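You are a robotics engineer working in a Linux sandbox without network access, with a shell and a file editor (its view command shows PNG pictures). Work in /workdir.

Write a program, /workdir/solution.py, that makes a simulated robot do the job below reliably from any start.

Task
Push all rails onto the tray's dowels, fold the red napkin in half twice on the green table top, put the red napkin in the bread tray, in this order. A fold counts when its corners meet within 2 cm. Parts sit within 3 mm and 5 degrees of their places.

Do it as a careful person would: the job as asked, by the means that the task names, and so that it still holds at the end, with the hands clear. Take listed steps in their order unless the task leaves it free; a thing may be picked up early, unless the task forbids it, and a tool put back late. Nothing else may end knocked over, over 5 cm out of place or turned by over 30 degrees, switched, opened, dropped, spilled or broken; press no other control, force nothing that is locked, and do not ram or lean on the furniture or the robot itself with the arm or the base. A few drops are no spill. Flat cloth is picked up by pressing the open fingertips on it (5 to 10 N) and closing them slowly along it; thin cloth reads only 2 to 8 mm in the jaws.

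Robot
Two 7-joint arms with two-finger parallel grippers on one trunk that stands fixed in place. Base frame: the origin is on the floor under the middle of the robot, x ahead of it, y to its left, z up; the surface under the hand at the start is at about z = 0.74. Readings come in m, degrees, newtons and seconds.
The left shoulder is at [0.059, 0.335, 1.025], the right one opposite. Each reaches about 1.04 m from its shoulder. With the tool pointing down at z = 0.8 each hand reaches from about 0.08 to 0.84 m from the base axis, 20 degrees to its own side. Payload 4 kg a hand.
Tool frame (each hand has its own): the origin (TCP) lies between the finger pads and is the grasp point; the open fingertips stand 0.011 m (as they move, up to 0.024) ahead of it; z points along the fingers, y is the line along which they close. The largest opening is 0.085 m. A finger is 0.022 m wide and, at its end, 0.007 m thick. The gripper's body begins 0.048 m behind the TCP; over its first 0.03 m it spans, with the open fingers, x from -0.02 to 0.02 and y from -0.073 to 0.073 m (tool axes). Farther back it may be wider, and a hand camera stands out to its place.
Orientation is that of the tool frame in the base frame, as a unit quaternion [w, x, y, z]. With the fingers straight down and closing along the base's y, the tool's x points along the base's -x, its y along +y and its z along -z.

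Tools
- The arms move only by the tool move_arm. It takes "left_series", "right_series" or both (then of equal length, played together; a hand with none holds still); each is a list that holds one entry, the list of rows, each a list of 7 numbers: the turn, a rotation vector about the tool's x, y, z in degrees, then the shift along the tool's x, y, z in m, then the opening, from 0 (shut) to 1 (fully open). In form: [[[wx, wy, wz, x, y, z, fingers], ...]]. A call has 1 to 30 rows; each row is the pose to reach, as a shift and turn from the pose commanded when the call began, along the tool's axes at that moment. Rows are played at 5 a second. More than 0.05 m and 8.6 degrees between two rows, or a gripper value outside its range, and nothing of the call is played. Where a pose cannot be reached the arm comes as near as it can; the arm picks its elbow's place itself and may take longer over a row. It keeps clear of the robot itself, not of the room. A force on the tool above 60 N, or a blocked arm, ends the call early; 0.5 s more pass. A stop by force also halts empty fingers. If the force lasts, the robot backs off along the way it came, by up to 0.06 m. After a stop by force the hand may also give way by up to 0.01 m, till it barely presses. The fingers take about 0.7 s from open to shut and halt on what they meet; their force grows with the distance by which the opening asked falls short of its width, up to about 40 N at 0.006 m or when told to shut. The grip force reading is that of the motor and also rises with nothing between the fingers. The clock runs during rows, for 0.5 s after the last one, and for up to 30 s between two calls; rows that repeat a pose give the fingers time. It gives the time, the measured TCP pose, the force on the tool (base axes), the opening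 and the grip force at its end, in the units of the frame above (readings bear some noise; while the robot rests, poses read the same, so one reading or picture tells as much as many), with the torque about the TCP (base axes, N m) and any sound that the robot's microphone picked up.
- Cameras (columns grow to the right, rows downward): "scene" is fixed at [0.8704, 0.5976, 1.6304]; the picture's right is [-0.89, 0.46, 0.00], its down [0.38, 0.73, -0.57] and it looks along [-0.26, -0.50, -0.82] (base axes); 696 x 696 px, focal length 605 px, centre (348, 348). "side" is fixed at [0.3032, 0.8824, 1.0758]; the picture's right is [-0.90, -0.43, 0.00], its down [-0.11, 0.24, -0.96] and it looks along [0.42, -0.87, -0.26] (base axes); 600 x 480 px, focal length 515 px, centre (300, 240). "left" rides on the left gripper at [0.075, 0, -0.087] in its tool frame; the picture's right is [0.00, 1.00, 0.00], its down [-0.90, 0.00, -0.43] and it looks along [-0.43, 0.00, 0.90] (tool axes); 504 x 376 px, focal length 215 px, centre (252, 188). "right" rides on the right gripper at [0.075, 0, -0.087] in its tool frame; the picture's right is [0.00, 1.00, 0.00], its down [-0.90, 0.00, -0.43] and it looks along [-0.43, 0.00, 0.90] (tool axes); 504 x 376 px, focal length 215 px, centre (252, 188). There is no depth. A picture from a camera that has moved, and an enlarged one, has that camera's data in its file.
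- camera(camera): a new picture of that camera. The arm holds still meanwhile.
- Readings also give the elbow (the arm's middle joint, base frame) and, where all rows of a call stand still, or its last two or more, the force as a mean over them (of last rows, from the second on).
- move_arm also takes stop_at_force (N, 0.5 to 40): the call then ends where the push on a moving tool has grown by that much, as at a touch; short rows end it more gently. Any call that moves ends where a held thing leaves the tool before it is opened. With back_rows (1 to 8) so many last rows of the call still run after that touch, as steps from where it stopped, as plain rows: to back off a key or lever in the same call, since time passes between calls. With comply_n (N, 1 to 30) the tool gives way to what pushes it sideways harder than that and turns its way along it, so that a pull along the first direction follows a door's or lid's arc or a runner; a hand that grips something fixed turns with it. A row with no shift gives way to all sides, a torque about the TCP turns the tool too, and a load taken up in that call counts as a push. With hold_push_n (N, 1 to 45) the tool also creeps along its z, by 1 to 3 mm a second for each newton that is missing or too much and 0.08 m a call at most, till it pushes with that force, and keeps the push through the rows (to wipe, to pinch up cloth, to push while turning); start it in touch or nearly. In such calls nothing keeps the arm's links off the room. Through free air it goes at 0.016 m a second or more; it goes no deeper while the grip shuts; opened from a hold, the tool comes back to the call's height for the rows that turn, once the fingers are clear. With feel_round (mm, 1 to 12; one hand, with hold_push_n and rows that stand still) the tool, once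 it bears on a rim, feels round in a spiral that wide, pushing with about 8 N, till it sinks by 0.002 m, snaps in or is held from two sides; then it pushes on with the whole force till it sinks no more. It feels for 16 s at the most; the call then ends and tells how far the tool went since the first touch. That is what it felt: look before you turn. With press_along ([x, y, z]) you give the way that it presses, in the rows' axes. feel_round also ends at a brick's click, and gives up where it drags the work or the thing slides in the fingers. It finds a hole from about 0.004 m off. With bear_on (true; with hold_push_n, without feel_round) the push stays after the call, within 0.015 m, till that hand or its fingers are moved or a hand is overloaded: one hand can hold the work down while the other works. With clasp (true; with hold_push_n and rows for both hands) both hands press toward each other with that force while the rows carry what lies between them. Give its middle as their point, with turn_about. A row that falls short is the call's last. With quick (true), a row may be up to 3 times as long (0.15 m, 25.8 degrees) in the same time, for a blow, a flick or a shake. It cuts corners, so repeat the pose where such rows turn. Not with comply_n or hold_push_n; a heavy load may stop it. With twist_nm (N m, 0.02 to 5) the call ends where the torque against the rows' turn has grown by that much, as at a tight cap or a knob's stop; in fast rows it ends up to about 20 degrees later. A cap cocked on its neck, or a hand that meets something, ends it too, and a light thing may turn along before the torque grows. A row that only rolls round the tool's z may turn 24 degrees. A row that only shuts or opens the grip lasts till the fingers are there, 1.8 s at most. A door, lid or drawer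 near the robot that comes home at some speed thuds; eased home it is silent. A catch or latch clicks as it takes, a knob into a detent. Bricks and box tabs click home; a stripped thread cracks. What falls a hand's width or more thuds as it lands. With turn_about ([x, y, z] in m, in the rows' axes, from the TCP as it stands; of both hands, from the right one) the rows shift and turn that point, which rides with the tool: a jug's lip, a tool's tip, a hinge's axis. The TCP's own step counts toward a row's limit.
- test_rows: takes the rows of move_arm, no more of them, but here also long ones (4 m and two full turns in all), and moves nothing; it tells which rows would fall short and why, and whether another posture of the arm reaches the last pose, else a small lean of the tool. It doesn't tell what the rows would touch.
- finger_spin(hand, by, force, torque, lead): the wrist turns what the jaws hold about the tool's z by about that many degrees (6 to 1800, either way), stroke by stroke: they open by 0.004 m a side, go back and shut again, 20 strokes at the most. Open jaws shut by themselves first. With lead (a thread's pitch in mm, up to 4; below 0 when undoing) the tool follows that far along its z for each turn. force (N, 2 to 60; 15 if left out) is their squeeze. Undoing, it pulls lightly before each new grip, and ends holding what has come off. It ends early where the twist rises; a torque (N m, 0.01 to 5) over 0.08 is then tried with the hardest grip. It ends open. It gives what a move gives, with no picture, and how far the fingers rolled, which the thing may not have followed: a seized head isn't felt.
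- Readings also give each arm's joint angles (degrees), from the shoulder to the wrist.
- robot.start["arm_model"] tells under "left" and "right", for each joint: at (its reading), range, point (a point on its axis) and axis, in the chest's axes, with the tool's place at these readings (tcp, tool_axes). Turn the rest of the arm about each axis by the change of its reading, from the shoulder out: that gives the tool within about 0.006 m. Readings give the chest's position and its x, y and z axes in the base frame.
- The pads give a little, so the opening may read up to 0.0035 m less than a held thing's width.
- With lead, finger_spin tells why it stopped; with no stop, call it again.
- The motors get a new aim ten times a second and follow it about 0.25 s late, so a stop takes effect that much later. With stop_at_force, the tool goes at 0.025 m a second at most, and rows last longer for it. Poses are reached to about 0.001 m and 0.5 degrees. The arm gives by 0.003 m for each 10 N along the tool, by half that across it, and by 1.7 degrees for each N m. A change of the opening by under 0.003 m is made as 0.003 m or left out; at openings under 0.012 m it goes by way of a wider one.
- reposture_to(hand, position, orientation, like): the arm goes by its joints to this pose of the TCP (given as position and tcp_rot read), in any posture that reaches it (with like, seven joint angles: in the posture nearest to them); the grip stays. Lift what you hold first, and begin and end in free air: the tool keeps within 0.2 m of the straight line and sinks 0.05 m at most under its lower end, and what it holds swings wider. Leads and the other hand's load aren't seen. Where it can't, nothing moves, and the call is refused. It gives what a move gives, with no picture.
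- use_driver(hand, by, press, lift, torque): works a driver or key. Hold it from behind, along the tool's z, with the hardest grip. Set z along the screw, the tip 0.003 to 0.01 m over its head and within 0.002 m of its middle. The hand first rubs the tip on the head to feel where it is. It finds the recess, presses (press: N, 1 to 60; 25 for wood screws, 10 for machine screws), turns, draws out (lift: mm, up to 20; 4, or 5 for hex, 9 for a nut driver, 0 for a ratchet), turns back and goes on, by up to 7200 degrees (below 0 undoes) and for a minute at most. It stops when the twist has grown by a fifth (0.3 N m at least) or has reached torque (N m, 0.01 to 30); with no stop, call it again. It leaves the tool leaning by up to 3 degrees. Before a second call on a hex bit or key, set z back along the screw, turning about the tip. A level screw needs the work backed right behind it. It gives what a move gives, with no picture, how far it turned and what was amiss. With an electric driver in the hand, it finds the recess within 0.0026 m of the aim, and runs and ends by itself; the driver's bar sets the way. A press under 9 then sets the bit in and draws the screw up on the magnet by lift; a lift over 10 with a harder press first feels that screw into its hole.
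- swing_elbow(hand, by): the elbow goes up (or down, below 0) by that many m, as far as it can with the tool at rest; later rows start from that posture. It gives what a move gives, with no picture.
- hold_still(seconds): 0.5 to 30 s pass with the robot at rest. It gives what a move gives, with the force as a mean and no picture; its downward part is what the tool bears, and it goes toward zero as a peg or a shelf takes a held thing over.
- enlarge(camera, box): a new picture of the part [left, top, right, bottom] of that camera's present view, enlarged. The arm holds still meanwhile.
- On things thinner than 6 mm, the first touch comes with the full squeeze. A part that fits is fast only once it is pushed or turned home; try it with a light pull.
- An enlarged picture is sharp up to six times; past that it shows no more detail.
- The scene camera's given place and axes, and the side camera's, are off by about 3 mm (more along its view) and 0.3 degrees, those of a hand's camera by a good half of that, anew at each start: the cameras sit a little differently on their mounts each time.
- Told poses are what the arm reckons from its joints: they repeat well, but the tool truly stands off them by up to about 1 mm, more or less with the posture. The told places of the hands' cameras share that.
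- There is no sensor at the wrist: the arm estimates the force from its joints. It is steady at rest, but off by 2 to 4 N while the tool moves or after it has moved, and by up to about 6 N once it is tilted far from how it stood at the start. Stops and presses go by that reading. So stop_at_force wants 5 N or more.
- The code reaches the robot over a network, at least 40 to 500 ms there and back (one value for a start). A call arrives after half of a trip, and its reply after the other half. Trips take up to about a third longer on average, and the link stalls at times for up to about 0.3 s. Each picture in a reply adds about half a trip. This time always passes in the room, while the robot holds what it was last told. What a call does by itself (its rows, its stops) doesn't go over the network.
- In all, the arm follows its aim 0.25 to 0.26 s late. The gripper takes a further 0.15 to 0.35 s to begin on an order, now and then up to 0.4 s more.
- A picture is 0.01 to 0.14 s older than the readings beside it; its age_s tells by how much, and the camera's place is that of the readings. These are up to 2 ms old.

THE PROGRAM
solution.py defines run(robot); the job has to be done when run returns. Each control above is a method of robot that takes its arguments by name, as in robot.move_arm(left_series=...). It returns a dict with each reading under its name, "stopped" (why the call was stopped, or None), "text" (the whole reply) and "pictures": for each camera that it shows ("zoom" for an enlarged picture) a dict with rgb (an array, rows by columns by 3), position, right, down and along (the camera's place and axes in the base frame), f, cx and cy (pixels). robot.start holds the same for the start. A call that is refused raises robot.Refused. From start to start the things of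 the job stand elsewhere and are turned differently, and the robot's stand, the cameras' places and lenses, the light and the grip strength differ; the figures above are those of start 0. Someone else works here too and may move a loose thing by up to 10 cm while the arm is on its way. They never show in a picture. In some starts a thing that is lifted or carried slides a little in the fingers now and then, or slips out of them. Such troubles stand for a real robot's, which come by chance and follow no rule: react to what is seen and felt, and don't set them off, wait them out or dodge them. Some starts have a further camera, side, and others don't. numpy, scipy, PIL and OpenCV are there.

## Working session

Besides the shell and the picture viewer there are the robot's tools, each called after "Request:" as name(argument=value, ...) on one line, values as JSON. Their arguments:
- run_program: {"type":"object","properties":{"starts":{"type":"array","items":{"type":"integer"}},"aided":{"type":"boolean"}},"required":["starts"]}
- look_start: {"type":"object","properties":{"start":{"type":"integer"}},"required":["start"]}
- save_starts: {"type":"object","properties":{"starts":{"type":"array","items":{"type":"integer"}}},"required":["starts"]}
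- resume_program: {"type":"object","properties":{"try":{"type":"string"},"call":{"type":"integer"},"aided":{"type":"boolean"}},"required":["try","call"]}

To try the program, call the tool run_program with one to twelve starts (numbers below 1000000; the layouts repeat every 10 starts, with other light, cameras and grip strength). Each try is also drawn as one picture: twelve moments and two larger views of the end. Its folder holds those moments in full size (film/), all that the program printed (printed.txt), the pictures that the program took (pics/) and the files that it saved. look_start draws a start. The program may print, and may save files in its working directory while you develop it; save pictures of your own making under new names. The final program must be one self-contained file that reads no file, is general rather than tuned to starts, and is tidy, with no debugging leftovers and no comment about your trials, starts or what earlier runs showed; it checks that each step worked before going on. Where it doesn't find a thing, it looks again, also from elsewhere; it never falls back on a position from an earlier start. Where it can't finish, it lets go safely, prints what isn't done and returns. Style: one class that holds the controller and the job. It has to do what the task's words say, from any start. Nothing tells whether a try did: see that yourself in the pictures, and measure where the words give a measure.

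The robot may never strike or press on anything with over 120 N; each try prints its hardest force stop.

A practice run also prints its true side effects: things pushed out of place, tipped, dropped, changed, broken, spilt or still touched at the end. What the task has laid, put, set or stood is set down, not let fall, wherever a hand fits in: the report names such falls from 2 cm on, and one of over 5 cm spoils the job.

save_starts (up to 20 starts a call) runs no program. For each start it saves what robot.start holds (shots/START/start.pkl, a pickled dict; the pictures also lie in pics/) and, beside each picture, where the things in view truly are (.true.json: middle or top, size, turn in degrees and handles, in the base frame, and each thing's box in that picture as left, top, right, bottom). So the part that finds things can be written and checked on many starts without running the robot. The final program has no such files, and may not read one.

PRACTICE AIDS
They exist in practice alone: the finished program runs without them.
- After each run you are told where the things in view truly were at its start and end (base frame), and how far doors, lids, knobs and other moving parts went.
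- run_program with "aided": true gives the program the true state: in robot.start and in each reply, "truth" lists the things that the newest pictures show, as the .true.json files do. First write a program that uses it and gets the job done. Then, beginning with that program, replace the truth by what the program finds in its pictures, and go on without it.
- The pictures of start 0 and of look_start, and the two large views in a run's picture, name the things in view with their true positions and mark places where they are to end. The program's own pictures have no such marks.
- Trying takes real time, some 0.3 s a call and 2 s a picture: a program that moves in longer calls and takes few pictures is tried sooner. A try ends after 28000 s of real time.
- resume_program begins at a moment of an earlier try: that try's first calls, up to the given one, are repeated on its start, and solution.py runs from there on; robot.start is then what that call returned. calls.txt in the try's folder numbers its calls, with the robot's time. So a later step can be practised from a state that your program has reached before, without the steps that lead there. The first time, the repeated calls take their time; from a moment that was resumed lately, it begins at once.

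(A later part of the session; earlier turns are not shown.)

View /tmp/m0.png

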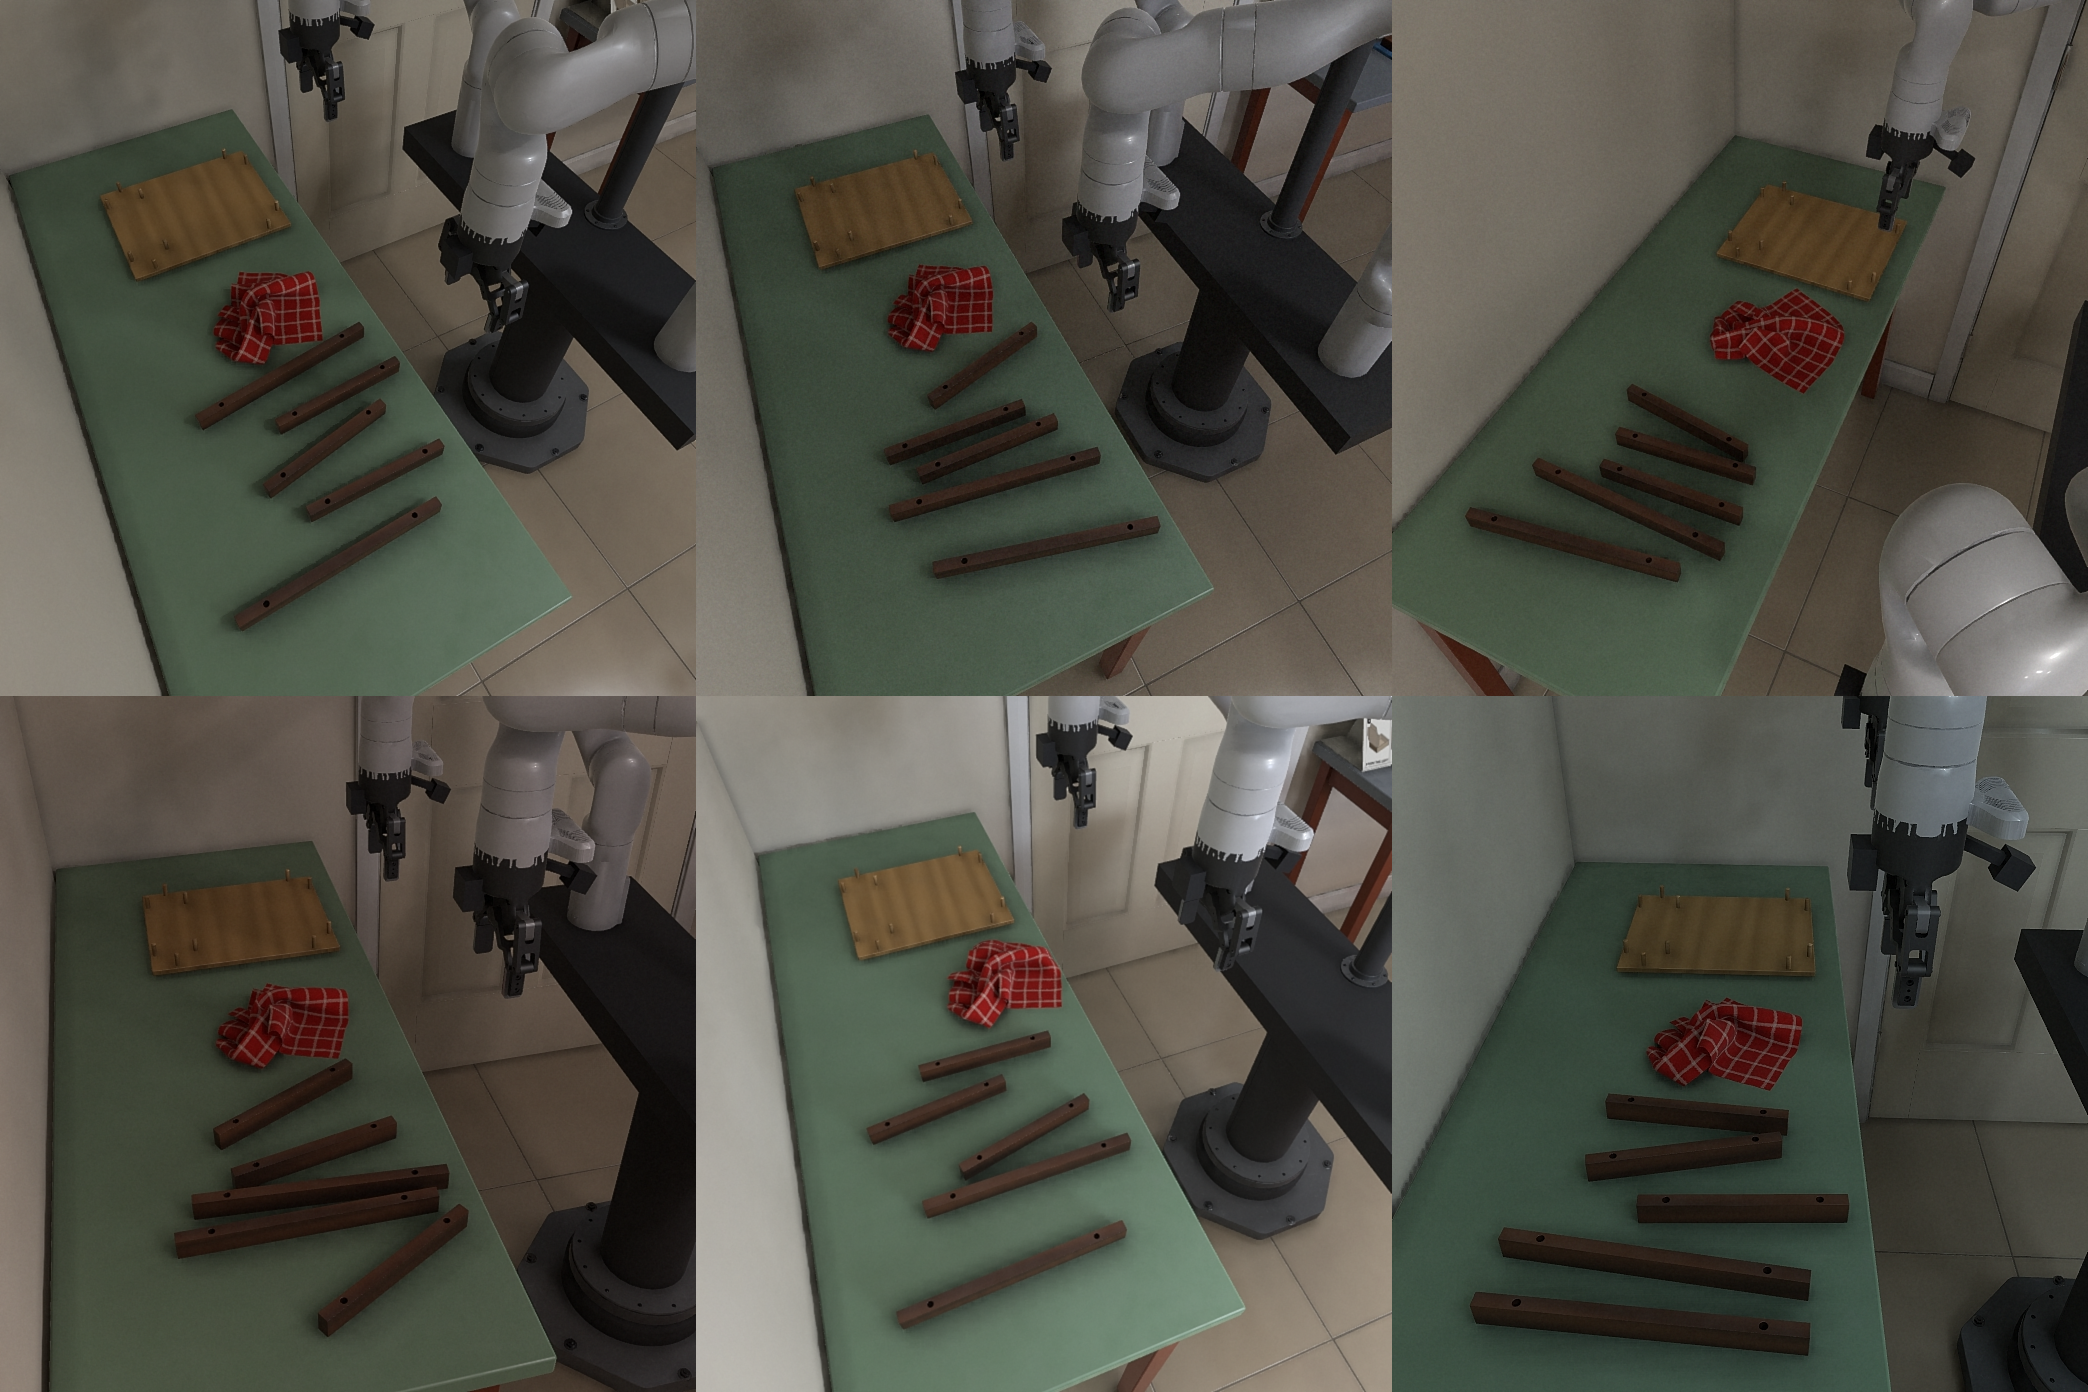

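View /tmp/m1.png

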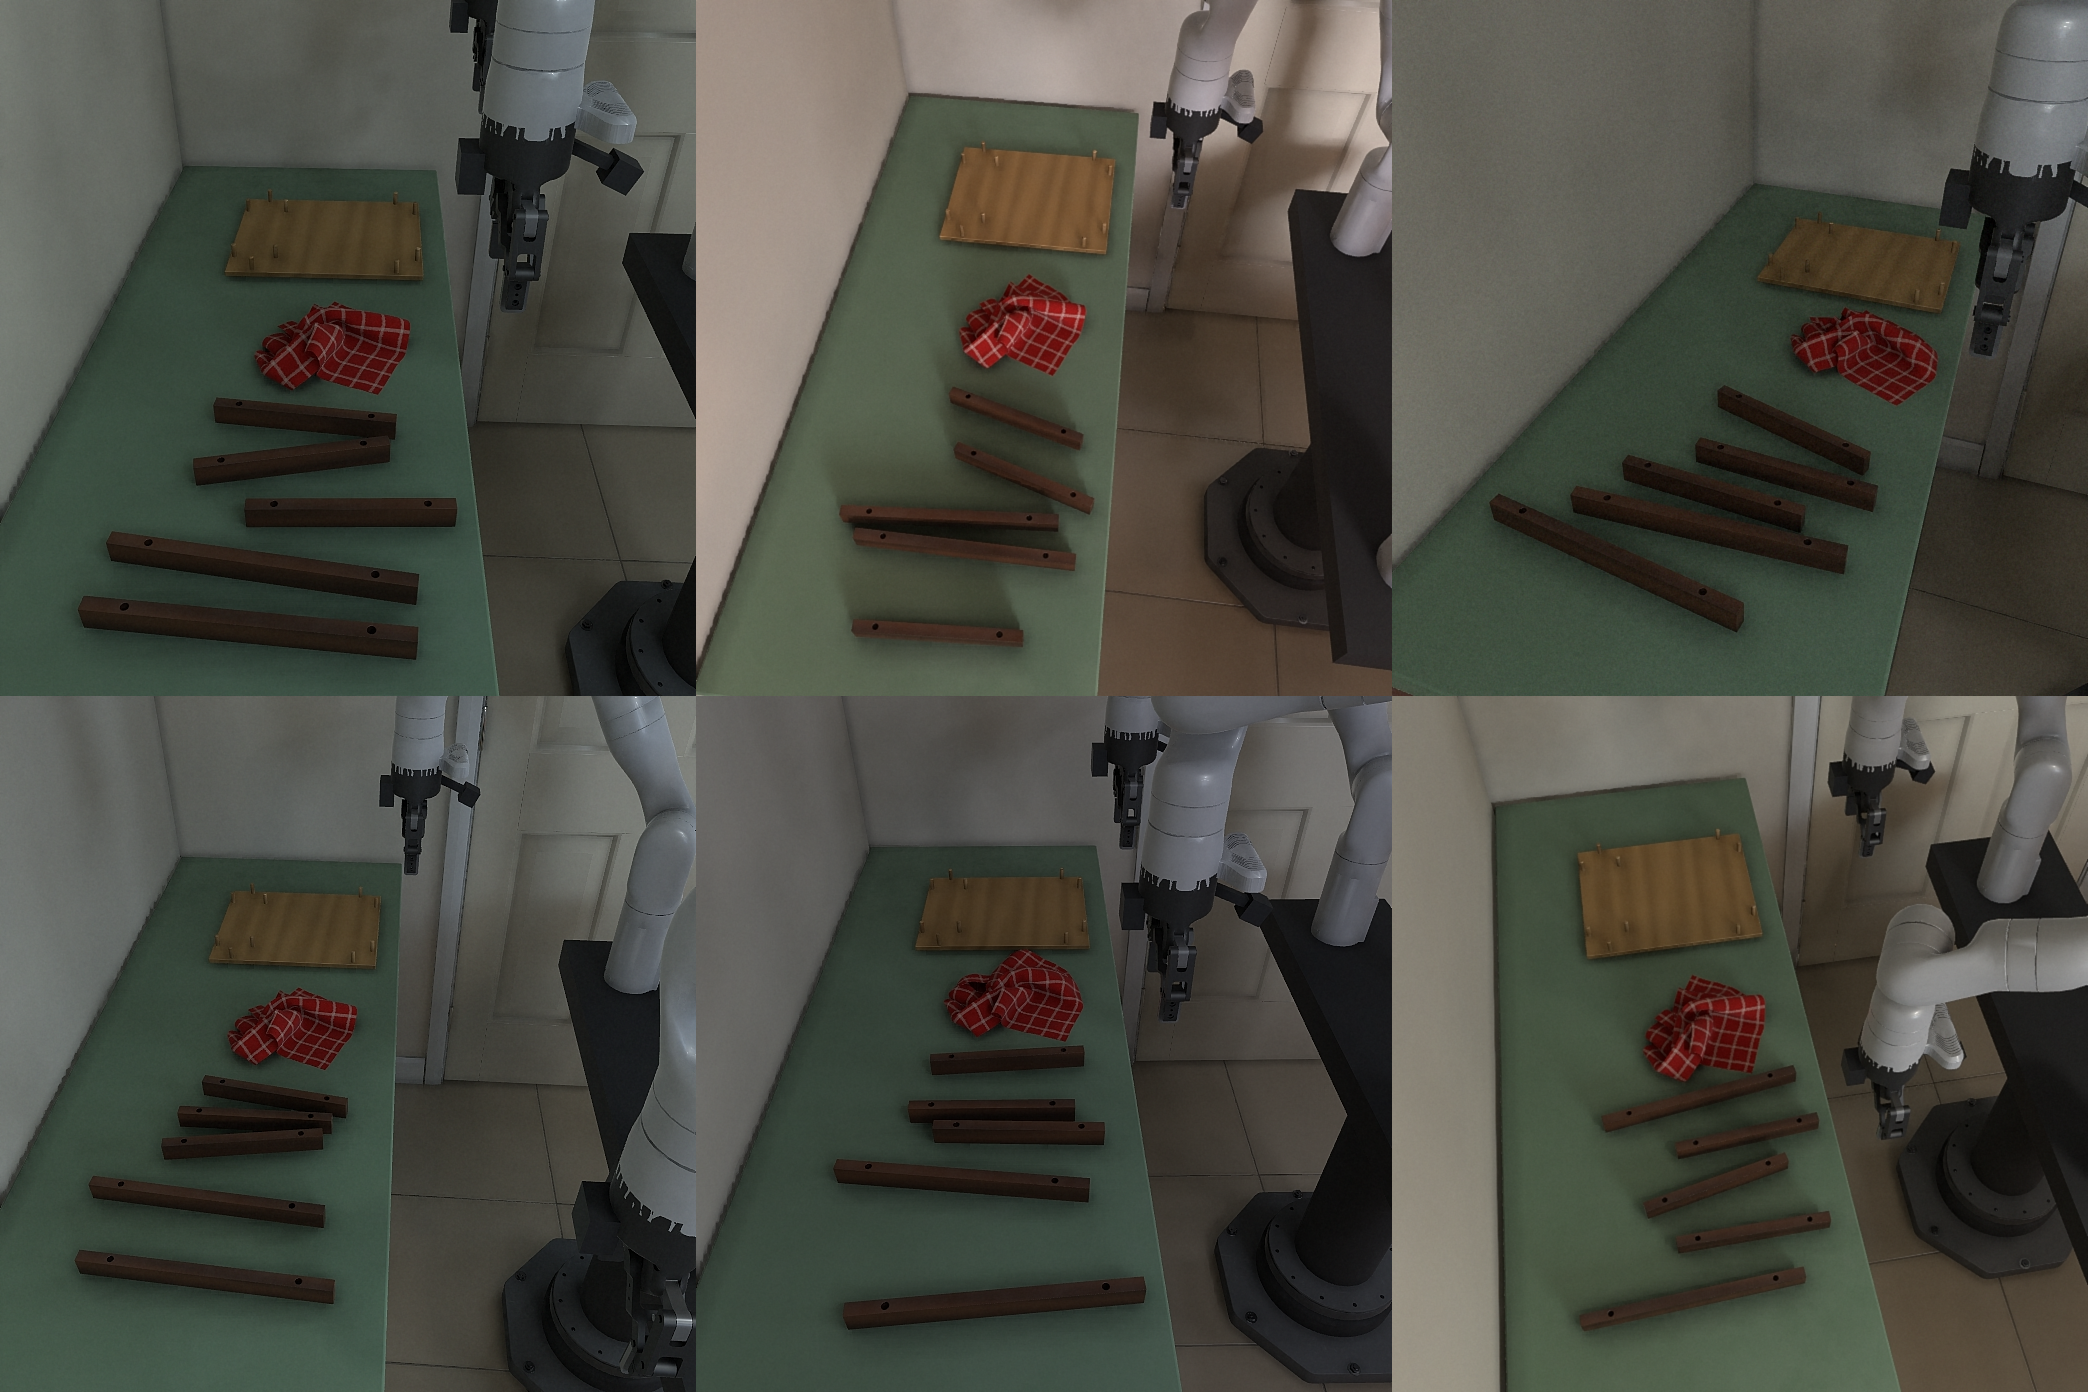

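```bash
mkdir -p /workdir/src /workdir/tools; cd /workdir
cat > src/probe_base.py <<'E'
import numpy as np, pickle, time, json
from scipy.spatial.transform import Rotation as Rot
def quatR(q): return Rot.from_quat([q[1],q[2],q[3],q[0]]).as_matrix()
DOWN=np.diag([-1.,1.,-1.])
def Rz(d): return Rot.from_euler('z',d,degrees=True).as_matrix()
def tool(yaw=0,lean=0,roll=0): return Rz(yaw)@DOWN@Rot.from_euler('y',-lean,degrees=True).as_matrix()@Rot.from_euler('x',roll,degrees=True).as_matrix()
class B:
    def __init__(s,robot):
        s.r=robot; s.last=robot.start; s.g={h:min(1,robot.start[h+'_finger_gap']/0.085) for h in('left','right')}; s.n=0
    def pose(s,h): return np.array(s.last[h+'_position']),quatR(s.last[h+'_tcp_rot'])
    def rows(s,h,p,R=None,g=None,step=0.045,n=1):
        p0,R0=s.pose(h); R=R0 if R is None else R
        rv=Rot.from_matrix(R0.T@R).as_rotvec(degrees=True); d=R0.T@(np.array(p)-p0)
        n=max(n,int(np.ceil(np.linalg.norm(d)/step)),int(np.ceil(np.linalg.norm(rv)/8)))
        g=s.g[h] if g is None else g
        return [[*map(float,rv*k/n),*map(float,d*k/n),float(g)] for k in range(1,n+1)]
    def go(s,h,p,R=None,g=None,step=0.045,n=1,hold=0,**kw):
        rows=s.rows(h,p,R,g,step,n); rows+= [rows[-1]]*hold
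        if g is not None: s.g[h]=g
        t=time.time()
        s.last=s.r.move_arm(**{h+'_series':[rows]},**kw)
        q,Q=s.pose(h)
        print('go',h,np.round(p,4),'->',q,'rot err',None if R is None else np.round(np.degrees(Rot.from_matrix(Q.T@R).magnitude()),2),'F',s.last[h+'_ft_force'],'gap',s.last[h+'_finger_gap'],'stop',s.last['stopped'],'pics',list(s.last.get('pictures',{})),'t',s.last['time'],'real %.1f'%(time.time()-t))
        return s.last
    def save(s,name,rep):
        pickle.dump(rep,open(name+'.pkl','wb'))
E
cat src/probe_base.py > solution.py; cat >> solution.py <<'E'
def run(robot):
    b=B(robot)
    print([a for a in dir(robot) if not a.startswith('_')])
    print(robot.start.get('truth'))
    for p,R in [((0.867,-0.415,0.78),tool(90)),((0.797,-0.415,0.78),tool(90)),((0.76,-0.415,0.78),tool(90)),((0.76,-0.415,0.78),tool(-90))]:
        p0,R0=b.pose('right')
        rv=Rot.from_matrix(R0.T@R).as_rotvec(degrees=True); d=R0.T@(np.array(p)-p0)
        print(robot.test_rows(right_series=[[[*rv,*d,1.0]]]))
    r=b.go('right',(0.70,-0.415,0.93),tool(0,0),hold=2); print(r['text'])
    t=time.time(); r=robot.camera(camera='right'); print(time.time()-t,r.keys(),r['text']); b.save('tray0',r)
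    t=time.time(); r=robot.enlarge(camera='right',box=[100,20,404,246]); print(time.time()-t,r.keys(),r['text'],r['pictures']['zoom']['rgb'].shape); b.save('tray0z',r)
    t=time.time(); r=robot.enlarge(camera='right',box=[0,0,504,376]); print(time.time()-t,r.keys(),r['text'],r['pictures']['zoom']['rgb'].shape)
    b.go('right',(0.62,-0.54,0.84),tool(0,0),hold=2)
    r=robot.camera(camera='right')
    r=robot.enlarge(camera='right',box=[200,60,304,160]); print(r['text'])
    b.go('right',(0.68,-0.1,0.98),tool(0,0),hold=2)
    r=robot.camera(camera='right')
    r=robot.enlarge(camera='right',box=[120,30,384,250]); print(r['text'])
    b.go('right',(0.5,-0.4,1.0),tool(0,0),hold=2)
    b.go('left',(0.66,0.295,0.85),tool(0,0),hold=2)
    r=robot.camera(camera='left')
    r=robot.enlarge(camera='left',box=[200,60,304,160]); print(r['text'])
    r=robot.enlarge(camera='scene',box=[200,250,340,380]); print(r['text'])
E
```

```text
(no output)
```

Request:
run_program(starts=[0], aided=true)

```text
start 0: the program ran to its end; ended at 14 s after 19 calls; force stops 0; side effects: none; picture: runs/002_start0/film.png
truly, at the start (base frame, m): short tray rail middle [0.644, 0.134, 0.755], turned 4.0 degrees; short tray rail middle [0.663, 0.295, 0.755], turned -179.0 degrees; short tray rail middle [0.706, 0.21, 0.755], turned 12.0 degrees; long tray rail middle [0.709, 0.053, 0.755], turned 8.0 degrees; long tray rail middle [0.765, 0.38, 0.755], turned 3.0 degrees; red napkin middle [0.696, -0.08, 0.758], its own corners [[0.727, -0.055, 0.741], [0.767, -0.117, 0.759], [0.688, -0.214, 0.741], [0.616, 0.012, 0.741]], 32% lying open; green table top top [0.77, -0.08, 0.74], turned -90.0 degrees; bread tray inside top [0.675, -0.415, 0.752], turned -90.0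 degrees; bread tray middle [0.71, -0.415, 0.758], turned -90.0 degrees
truly, at the end (base frame, m): short tray rail middle [0.644, 0.134, 0.755], turned 4.0 degrees; short tray rail middle [0.663, 0.295, 0.755], turned -179.0 degrees; short tray rail middle [0.706, 0.21, 0.755], turned 12.0 degrees; long tray rail middle [0.709, 0.053, 0.755], turned 8.0 degrees; long tray rail middle [0.765, 0.38, 0.755], turned 3.0 degrees; red napkin middle [0.696, -0.08, 0.758], its own corners [[0.727, -0.055, 0.741], [0.767, -0.117, 0.759], [0.688, -0.214, 0.741], [0.616, 0.012, 0.741]], 32% lying open; green table top top [0.77, -0.08, 0.74], turned -90.0 degrees; bread tray inside top [0.675, -0.415, 0.752], turned -90.0 degrees; bread tray middle [0.71, -0.415, 0.758], turned -90.0 degrees
n': 0.32}, {'name': 'green table top', 'top': [0.77, -0.08, 0.74], 'size': [1.28, 0.52], 'yaw': -90.0}, {'name': 'bread tray inside', 'top': [0.675, -0.415, 0.752], 'size': [0.232, 0.222], 'yaw': -90.0}, {'name': 'bread tray', 'centre': [0.71, -0.415, 0.758], 'size': [0.27, 0.33, 0.036], 'yaw': -90.0, 'tilt': 0, 'foot_top_z': [0.74, 0.776]}], 'pictures': {}}
go right [ 0.7   -0.415  0.93 ] -> [ 0.7    -0.4153  0.9299] rot err 0.16 F [-1.8, -0.1, 0.7] gap 0.0853 stop None pics [] t 2.8 real 2.1
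time: 2.8
left_position: [0.4934, 0.2279, 1.0206]
left_tcp_rot: [0.0, 0.0, 1.0, 0.0]
left_ft_force: [-0.1, 0.0, -0.8]
left_mean force: [-0.04, 0.04, -0.7]
left_ft_torque: [-0.04, -0.18, 0.02]
left_finger_gap: 0.0853
left_grip_force: 0.1
left_joint angles: [-10.0, 23.8, -34.4, 85.7, 13.6, 74.7, 154.3]
left_elbow: [0.2229, 0.3651, 1.4109]
right_position: [0.7, -0.4153, 0.9299]
right_tcp_rot: [0.001, 0.001, 1.0, 0.0]
right_ft_force: [-1.8, -0.1, 0.7]
right_mean force: [-0.34, 0.16, 0.39]
right_ft_torque: [0.17, -0.15, -0.06]
right_finger_gap: 0.0853
right_grip_force: 0.0
right_joint angles: [-23.0, 60.5, -53.4, 43.9, 44.3, 89.7, 169.1]
right_elbow: [0.3921, -0.479, 1.2369]
right joints allow a turn about the tool's z of: [360.0, -10.0]
chest position: [-0.0, -0.0001, 1.025]
chest axes: [[1.0, 0.0, 0.0], [0.0, 1.0, 0.0], [0.0, 0.0, 1.0]]
0.7896473407745361 dict_keys(['stopped', 'text', 'taken', 'truth', 'pictures']) taken
0.6778600215911865 dict_keys(['stopped', 'text', '1.66 times; it has an f, cx and cy of its own', 'truth', 'pictures']) 1.66 times; it has an f, cx and cy of its own (376, 504, 3)
0.600902795791626 dict_keys(['stopped', 'text', '1.00 times; it has an f, cx and cy of its own', 'truth', 'pictures']) 1.00 times; it has an f, cx and cy of its own (376, 504, 3)
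go right [ 0.62 -0.54  0.84] -> [ 0.6205 -0.54    0.84  ] rot err 0.16 F [1.2, 0.3, 0.6] gap 0.0853 stop None pics [] t 4.9 real 1.8
3.76 times; it has an f, cx and cy of its own
go right [ 0.68 -0.1   0.98] -> [ 0.6784 -0.1     0.9803] rot err 0.5 F [0.5, 0.7, 1.1] gap 0.0853 stop None pics [] t 8.3 real 3.9
1.71 times; it has an f, cx and cy of its own
go right [ 0.5 -0.4  1. ] -> [ 0.4988 -0.3993  1.0001] rot err 0.16 F [0.8, 1.7, 0.1] gap 0.0853 stop None pics [] t 11.1 real 3.4
go left [0.66  0.295 0.85 ] -> [0.6602 0.2949 0.8497] rot err 0.11 F [0.3, 0.6, 0.7] gap 0.0853 stop None pics [] t 13.3 real 3.2
3.76 times; it has an f, cx and cy of its own
4.97 times; it has an f, cx and cy of its own
```

```bash
cd /workdir; ls runs/002_start0 runs/002_start0/*/; cat runs/002_start0/calls.txt; cut -c1-700 runs/002_start0/printed.txt | head -8; ls; python3 -c "
from PIL import Image; import glob
fs=sorted(glob.glob('runs/002_start0/pics/*.png')); fs=[f for f in fs if '/000_' not in f]; print(fs)
W=Image.new('RGB',(504*4,504*3))
for j,f in enumerate(fs):
    im=Image.open(f); im.thumbnail((504,504)); W.paste(im,((j%4)*504,(j//4)*400))
W.save('/tmp/m.png')"
```

```text
runs/002_start0:
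calls.txt
film
film.png
pics
printed.txt
solution.py
tray0.pkl
tray0z.pkl

runs/002_start0/film/:
00_0s.png
01_0s.png
02_5s.png
03_5s.png
04_5s.png
05_5s.png
06_11s.png
07_11s.png
08_11s.png
09_11s.png
10_14s.png
11_14s.png

runs/002_start0/pics/:
000_left.json
000_left.png
000_right.json
000_right.png
000_scene.json
000_scene.png
000_side.json
000_side.png
006_right.json
006_right.png
007_zoom.json
007_zoom.png
008_zoom.json
008_zoom.png
010_right.json
010_right.png
011_zoom.json
011_zoom.png
014_right.json
014_right.png
015_zoom.json
015_zoom.png
019_left.json
019_left.png
020_zoom.json
020_zoom.png
021_zoom.json
021_zoom.png
1 0.1 s test_rows
2 0.1 s test_rows
3 0.4 s test_rows
4 0.5 s test_rows
5 2.8 s move_arm
6 2.9 s camera
7 3.0 s enlarge
8 3.1 s enlarge
9 4.9 s move_arm
10 5.0 s camera
11 5.1 s enlarge
12 8.3 s move_arm
13 8.3 s camera
14 8.4 s enlarge
15 11.1 s move_arm
16 13.3 s move_arm
17 13.3 s camera
18 13.4 s enlarge
19 13.5 s enlarge
['Refused', 'start']
[{'name': 'short tray rail', 'centre': [0.644, 0.134, 0.755], 'size': [0.234, 0.016, 0.03], 'yaw': 4.0, 'tilt': 0, 'foot_top_z': [0.74, 0.77]}, {'name': 'short tray rail', 'centre': [0.663, 0.295, 0.755], 'size': [0.234, 0.016, 0.03], 'yaw': -179.0, 'tilt': 0, 'foot_top_z': [0.74, 0.77]}, {'name': 'short tray rail', 'centre': [0.706, 0.21, 0.755], 'size': [0.234, 0.016, 0.03], 'yaw': 12.0, 'tilt': 0, 'foot_top_z': [0.74, 0.77]}, {'name': 'long tray rail', 'centre': [0.709, 0.053, 0.755], 'size': [0.328, 0.016, 0.03], 'yaw': 8.0, 'tilt': 0, 'foot_top_z': [0.74, 0.77]}, {'name': 'long tray rail', 'centre': [0.765, 0.38, 0.755], 'size': [0.328, 0.016, 0.03], 'yaw': 3.0, 'tilt': 0, 'foot_top_z':
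{'stopped': None, 'text': 'right hand would fall short: row 1 (row 1: joint 6, 7 at its end (1 is at the shoulder); short by 0.289 m and 52.0 degrees; no clear posture reaches the last pose from here; it does with the tool turned by [0.0, -30.0, 0.0] degrees about the base axes)', 'right hand would fall short': 'row 1 (row 1: joint 6, 7 at its end (1 is at the shoulder); short by 0.289 m and 52.0 degrees; no clear posture reaches the last pose from here; it does with the tool turned by [0.0, -30.0, 0.0] degrees about the base axes)', 'truth': [{'name': 'short tray rail', 'centre': [0.644, 0.134, 0.755], 'size': [0.234, 0.016, 0.03], 'yaw': 4.0, 'tilt': 0, 'foot_top_z': [0.74, 0.77]}, {'name'
{'stopped': None, 'text': 'right hand would fall short: row 1 (row 1: joint 7 at its end (1 is at the shoulder); short by 0.243 m and 49.0 degrees; no clear posture reaches the last pose from here; it does with the tool turned by [0.0, -15.0, 0.0] degrees about the base axes)', 'right hand would fall short': 'row 1 (row 1: joint 7 at its end (1 is at the shoulder); short by 0.243 m and 49.0 degrees; no clear posture reaches the last pose from here; it does with the tool turned by [0.0, -15.0, 0.0] degrees about the base axes)', 'truth': [{'name': 'short tray rail', 'centre': [0.644, 0.134, 0.755], 'size': [0.234, 0.016, 0.03], 'yaw': 4.0, 'tilt': 0, 'foot_top_z': [0.74, 0.77]}, {'name': 'sho
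{'stopped': None, 'text': 'right hand would fall short: row 1 (row 1: joint 6, 7 at its end (1 is at the shoulder); short by 0.22 m and 47.0 degrees; another posture of the arm reaches the last pose)', 'right hand would fall short': 'row 1 (row 1: joint 6, 7 at its end (1 is at the shoulder); short by 0.22 m and 47.0 degrees; another posture of the arm reaches the last pose)', 'truth': [{'name': 'short tray rail', 'centre': [0.644, 0.134, 0.755], 'size': [0.234, 0.016, 0.03], 'yaw': 4.0, 'tilt': 0, 'foot_top_z': [0.74, 0.77]}, {'name': 'short tray rail', 'centre': [0.663, 0.295, 0.755], 'size': [0.234, 0.016, 0.03], 'yaw': -179.0, 'tilt': 0, 'foot_top_z': [0.74, 0.77]}, {'name': 'short tray 
{'stopped': None, 'text': 'every row is in reach', 'every row is in reach': '', 'truth': [{'name': 'short tray rail', 'centre': [0.644, 0.134, 0.755], 'size': [0.234, 0.016, 0.03], 'yaw': 4.0, 'tilt': 0, 'foot_top_z': [0.74, 0.77]}, {'name': 'short tray rail', 'centre': [0.663, 0.295, 0.755], 'size': [0.234, 0.016, 0.03], 'yaw': -179.0, 'tilt': 0, 'foot_top_z': [0.74, 0.77]}, {'name': 'short tray rail', 'centre': [0.706, 0.21, 0.755], 'size': [0.234, 0.016, 0.03], 'yaw': 12.0, 'tilt': 0, 'foot_top_z': [0.74, 0.77]}, {'name': 'long tray rail', 'centre': [0.709, 0.053, 0.755], 'size': [0.328, 0.016, 0.03], 'yaw': 8.0, 'tilt': 0, 'foot_top_z': [0.74, 0.77]}, {'name': 'long tray rail', 'centre':
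go right [ 0.7   -0.415  0.93 ] -> [ 0.7    -0.4153  0.9299] rot err 0.16 F [-1.8, -0.1, 0.7] gap 0.0853 stop None pics [] t 2.8 real 2.1
time: 2.8
pics
runs
shots
solution.py
src
start0
tools
['runs/002_start0/pics/006_right.png', 'runs/002_start0/pics/007_zoom.png', 'runs/002_start0/pics/008_zoom.png', 'runs/002_start0/pics/010_right.png', 'runs/002_start0/pics/011_zoom.png', 'runs/002_start0/pics/014_right.png', 'runs/002_start0/pics/015_zoom.png', 'runs/002_start0/pics/019_left.png', 'runs/002_start0/pics/020_zoom.png', 'runs/002_start0/pics/021_zoom.png']
```

View /tmp/m.png

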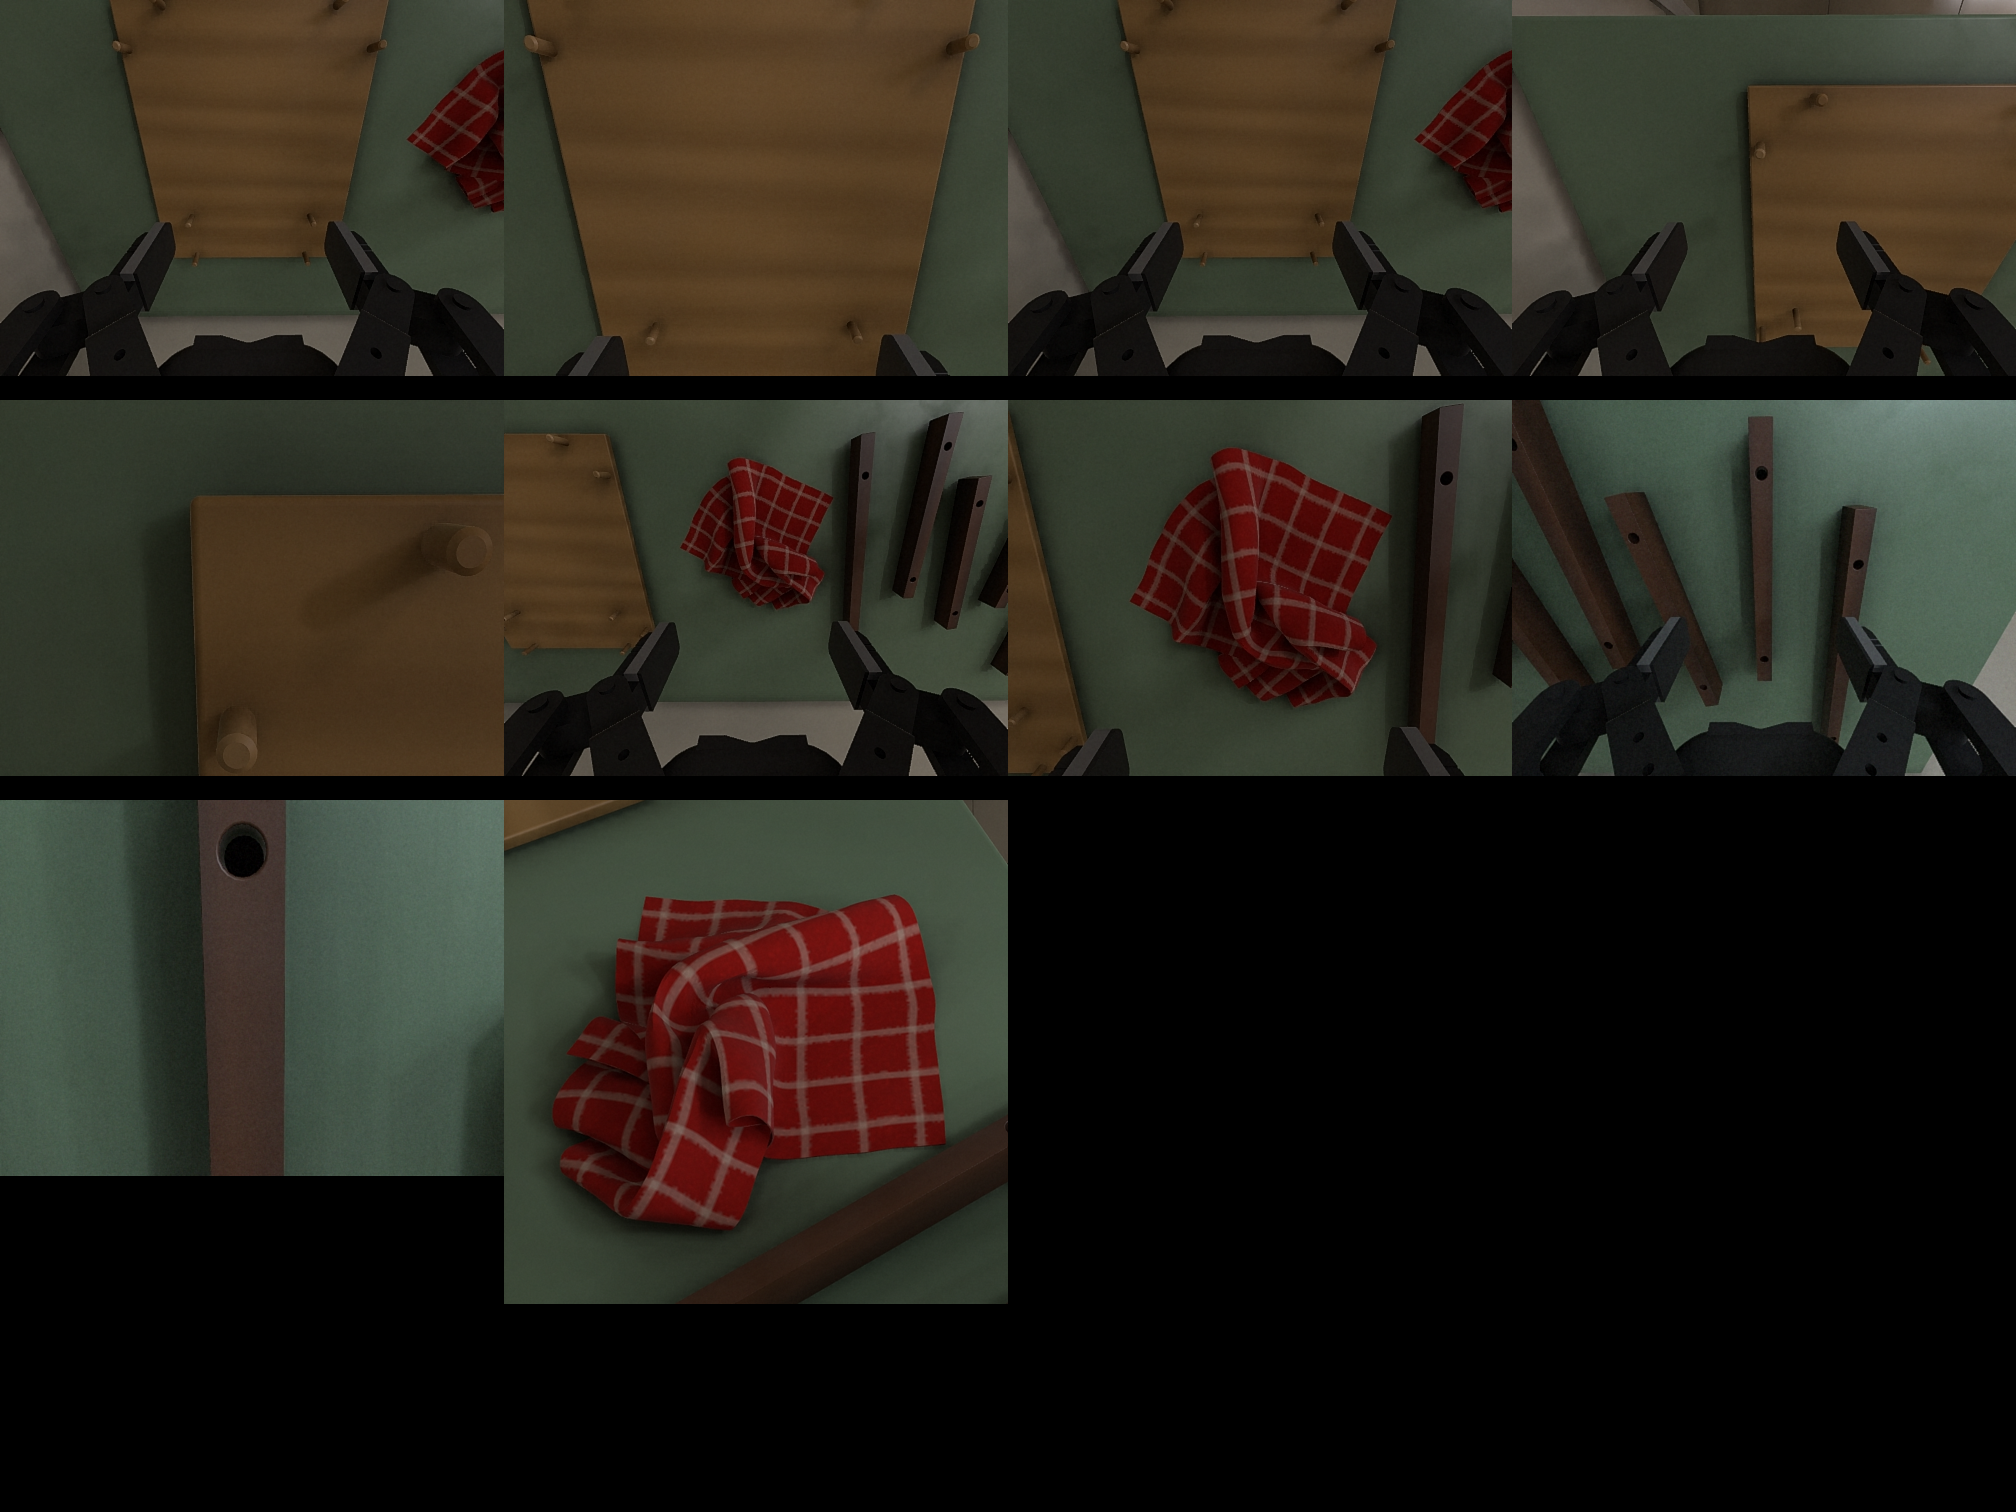

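```bash
cd /workdir; cat > tools/viz.py <<'E'
import numpy as np, json, cv2, glob, pickle
from PIL import Image
def load(png):
    d=json.load(open(png[:-4]+'.json'))
    for k in ('position','right','down','along'): d[k]=np.array(d[k])
    d['rgb']=np.array(Image.open(png).convert('RGB')); return d
def proj(c,P):
    P=np.asarray(P,float)-c['position']; z=P@c['along']
    return np.stack([c['cx']+c['f']*(P@c['right'])/z,c['cy']+c['f']*(P@c['down'])/z],-1)
def back(c,uv,z):
    uv=np.asarray(uv,float); d=c['along']+((uv[...,0:1]-c['cx'])*c['right']+(uv[...,1:2]-c['cy'])*c['down'])/c['f']
    return c['position']+d*((z-c['position'][2])/d[...,2:3])
def top(c,z,x0,x1,y0,y1,res):
    X,Y=np.meshgrid(np.arange(x0,x1,res),np.arange(y0,y1,res),indexing='ij')
    uv=proj(c,np.stack([X,Y,np.full_like(X,z)],-1)).astype(np.float32)-0.5
    return cv2.remap(c['rgb'],uv[...,0],uv[...,1],cv2.INTER_CUBIC)
def gain(im,g=None):
    g=g or 235/max(1,np.percentile(im,99.5)); return np.clip(im*g,0,255).astype(np.uint8)
def sheet(ims,out,cols=4,w=None,labels=None):
    ims=[np.array(Image.open(i).convert('RGB')) if isinstance(i,str) else i for i in ims]
    ims=[np.dstack([i]*3) if i.ndim==2 else i for i in ims]
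    if w: ims=[cv2.resize(i,(w,int(i.shape[0]*w/i.shape[1])),interpolation=cv2.INTER_AREA) for i in ims]
    H=max(i.shape[0] for i in ims); W=max(i.shape[1] for i in ims); rows=-(-len(ims)//cols)
    S=np.zeros((H*rows,W*min(cols,len(ims)),3),np.uint8)
    for j,i in enumerate(ims):
        i=np.ascontiguousarray(i).copy()
        if labels: cv2.putText(i,str(labels[j]),(3,14),0,0.45,(255,255,0),1)
        S[j//cols*H:j//cols*H+i.shape[0],j%cols*W:j%cols*W+i.shape[1]]=i
    Image.fromarray(S).save(out)
E
python3 -c "
import sys; sys.path.insert(0,'tools')
from viz import *
d='runs/002_start0/pics/'
c=load(d+'011_zoom.png'); print({k:v for k,v in c.items() if k!='rgb'})
print(back(c,[[470,151],[236,352]],0.776), back(c,[[457,151],[484,151],[449,151],[492,151]],0.776)); print(back(c,[[191,96],[198,376],[503,94]],0.752))
c=load(d+'006_right.png'); print(back(c,[[117,45],[384,44],[187,223],[314,222],[195,264],[307,262]],0.776))
c=load(d+'020_zoom.png'); print(back(c,[[242,50],[216,50],[268,50],[198,50],[286,50]],0.77))
c=load(d+'019_left.png'); print(back(c,[[249.5,73],[252,259],[249,17],[252,281]],0.77)); print(back(c,[[346,165],[327,339],[347,108]],0.77))
c=load(d+'015_zoom.png'); 
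a=gain(top(c,0.742,0.54,0.84,-0.25,0.05,0.0005))
sheet([gain(load(d+'011_zoom.png')['rgb']),gain(load(d+'020_zoom.png')['rgb']),a],'/tmp/m.png',3)
"

```

```text
{'position': array([ 0.5456, -0.5407,  0.9274]), 'right': array([5.e-04, 1.e+00, 3.e-04]), 'down': array([ 9.022e-01, -6.000e-04,  4.315e-01]), 'along': array([ 4.315e-01,  1.000e-04, -9.022e-01]), 'f': 807.5, 'cx': 252.0, 'cy': 481.3, 'age_s': 0.036}
[[ 0.55438666 -0.50275743  0.776     ]
 [ 0.59033985 -0.54375796  0.776     ]] [[ 0.55438549 -0.50501733  0.776     ]
 [ 0.55438792 -0.50032367  0.776     ]
 [ 0.55438477 -0.50640803  0.776     ]
 [ 0.55438864 -0.49893294  0.776     ]]
[[ 0.54575448 -0.55259614  0.752     ]
 [ 0.60302747 -0.55290491  0.752     ]
 [ 0.54543151 -0.49147965  0.752     ]]
[[ 0.59051522 -0.5436826   0.776     ]
 [ 0.5898587  -0.29149749  0.776     ]
 [ 0.79280398 -0.50400557  0.776     ]
 [ 0.79123386 -0.33259527  0.776     ]
 [ 0.86671345 -0.501693    0.776     ]
 [ 0.86276795 -0.33417396  0.776     ]]
[[0.57786038 0.29326997 0.77      ]
 [0.57787168 0.28851369 0.77      ]
 [0.57784907 0.29802612 0.77      ]
 [0.57787951 0.28522081 0.77      ]
 [0.57784124 0.30131875 0.77      ]]
[[0.57778    0.29338829 0.77      ]
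 [0.7459063  0.29549925 0.77      ]
 [0.54686705 0.29315821 0.77      ]
 [0.77735918 0.29557267 0.77      ]]
[[0.644241   0.37241062 0.77      ]
 [0.88211098 0.39311372 0.77      ]
 [0.60024713 0.36475457 0.77      ]]
```

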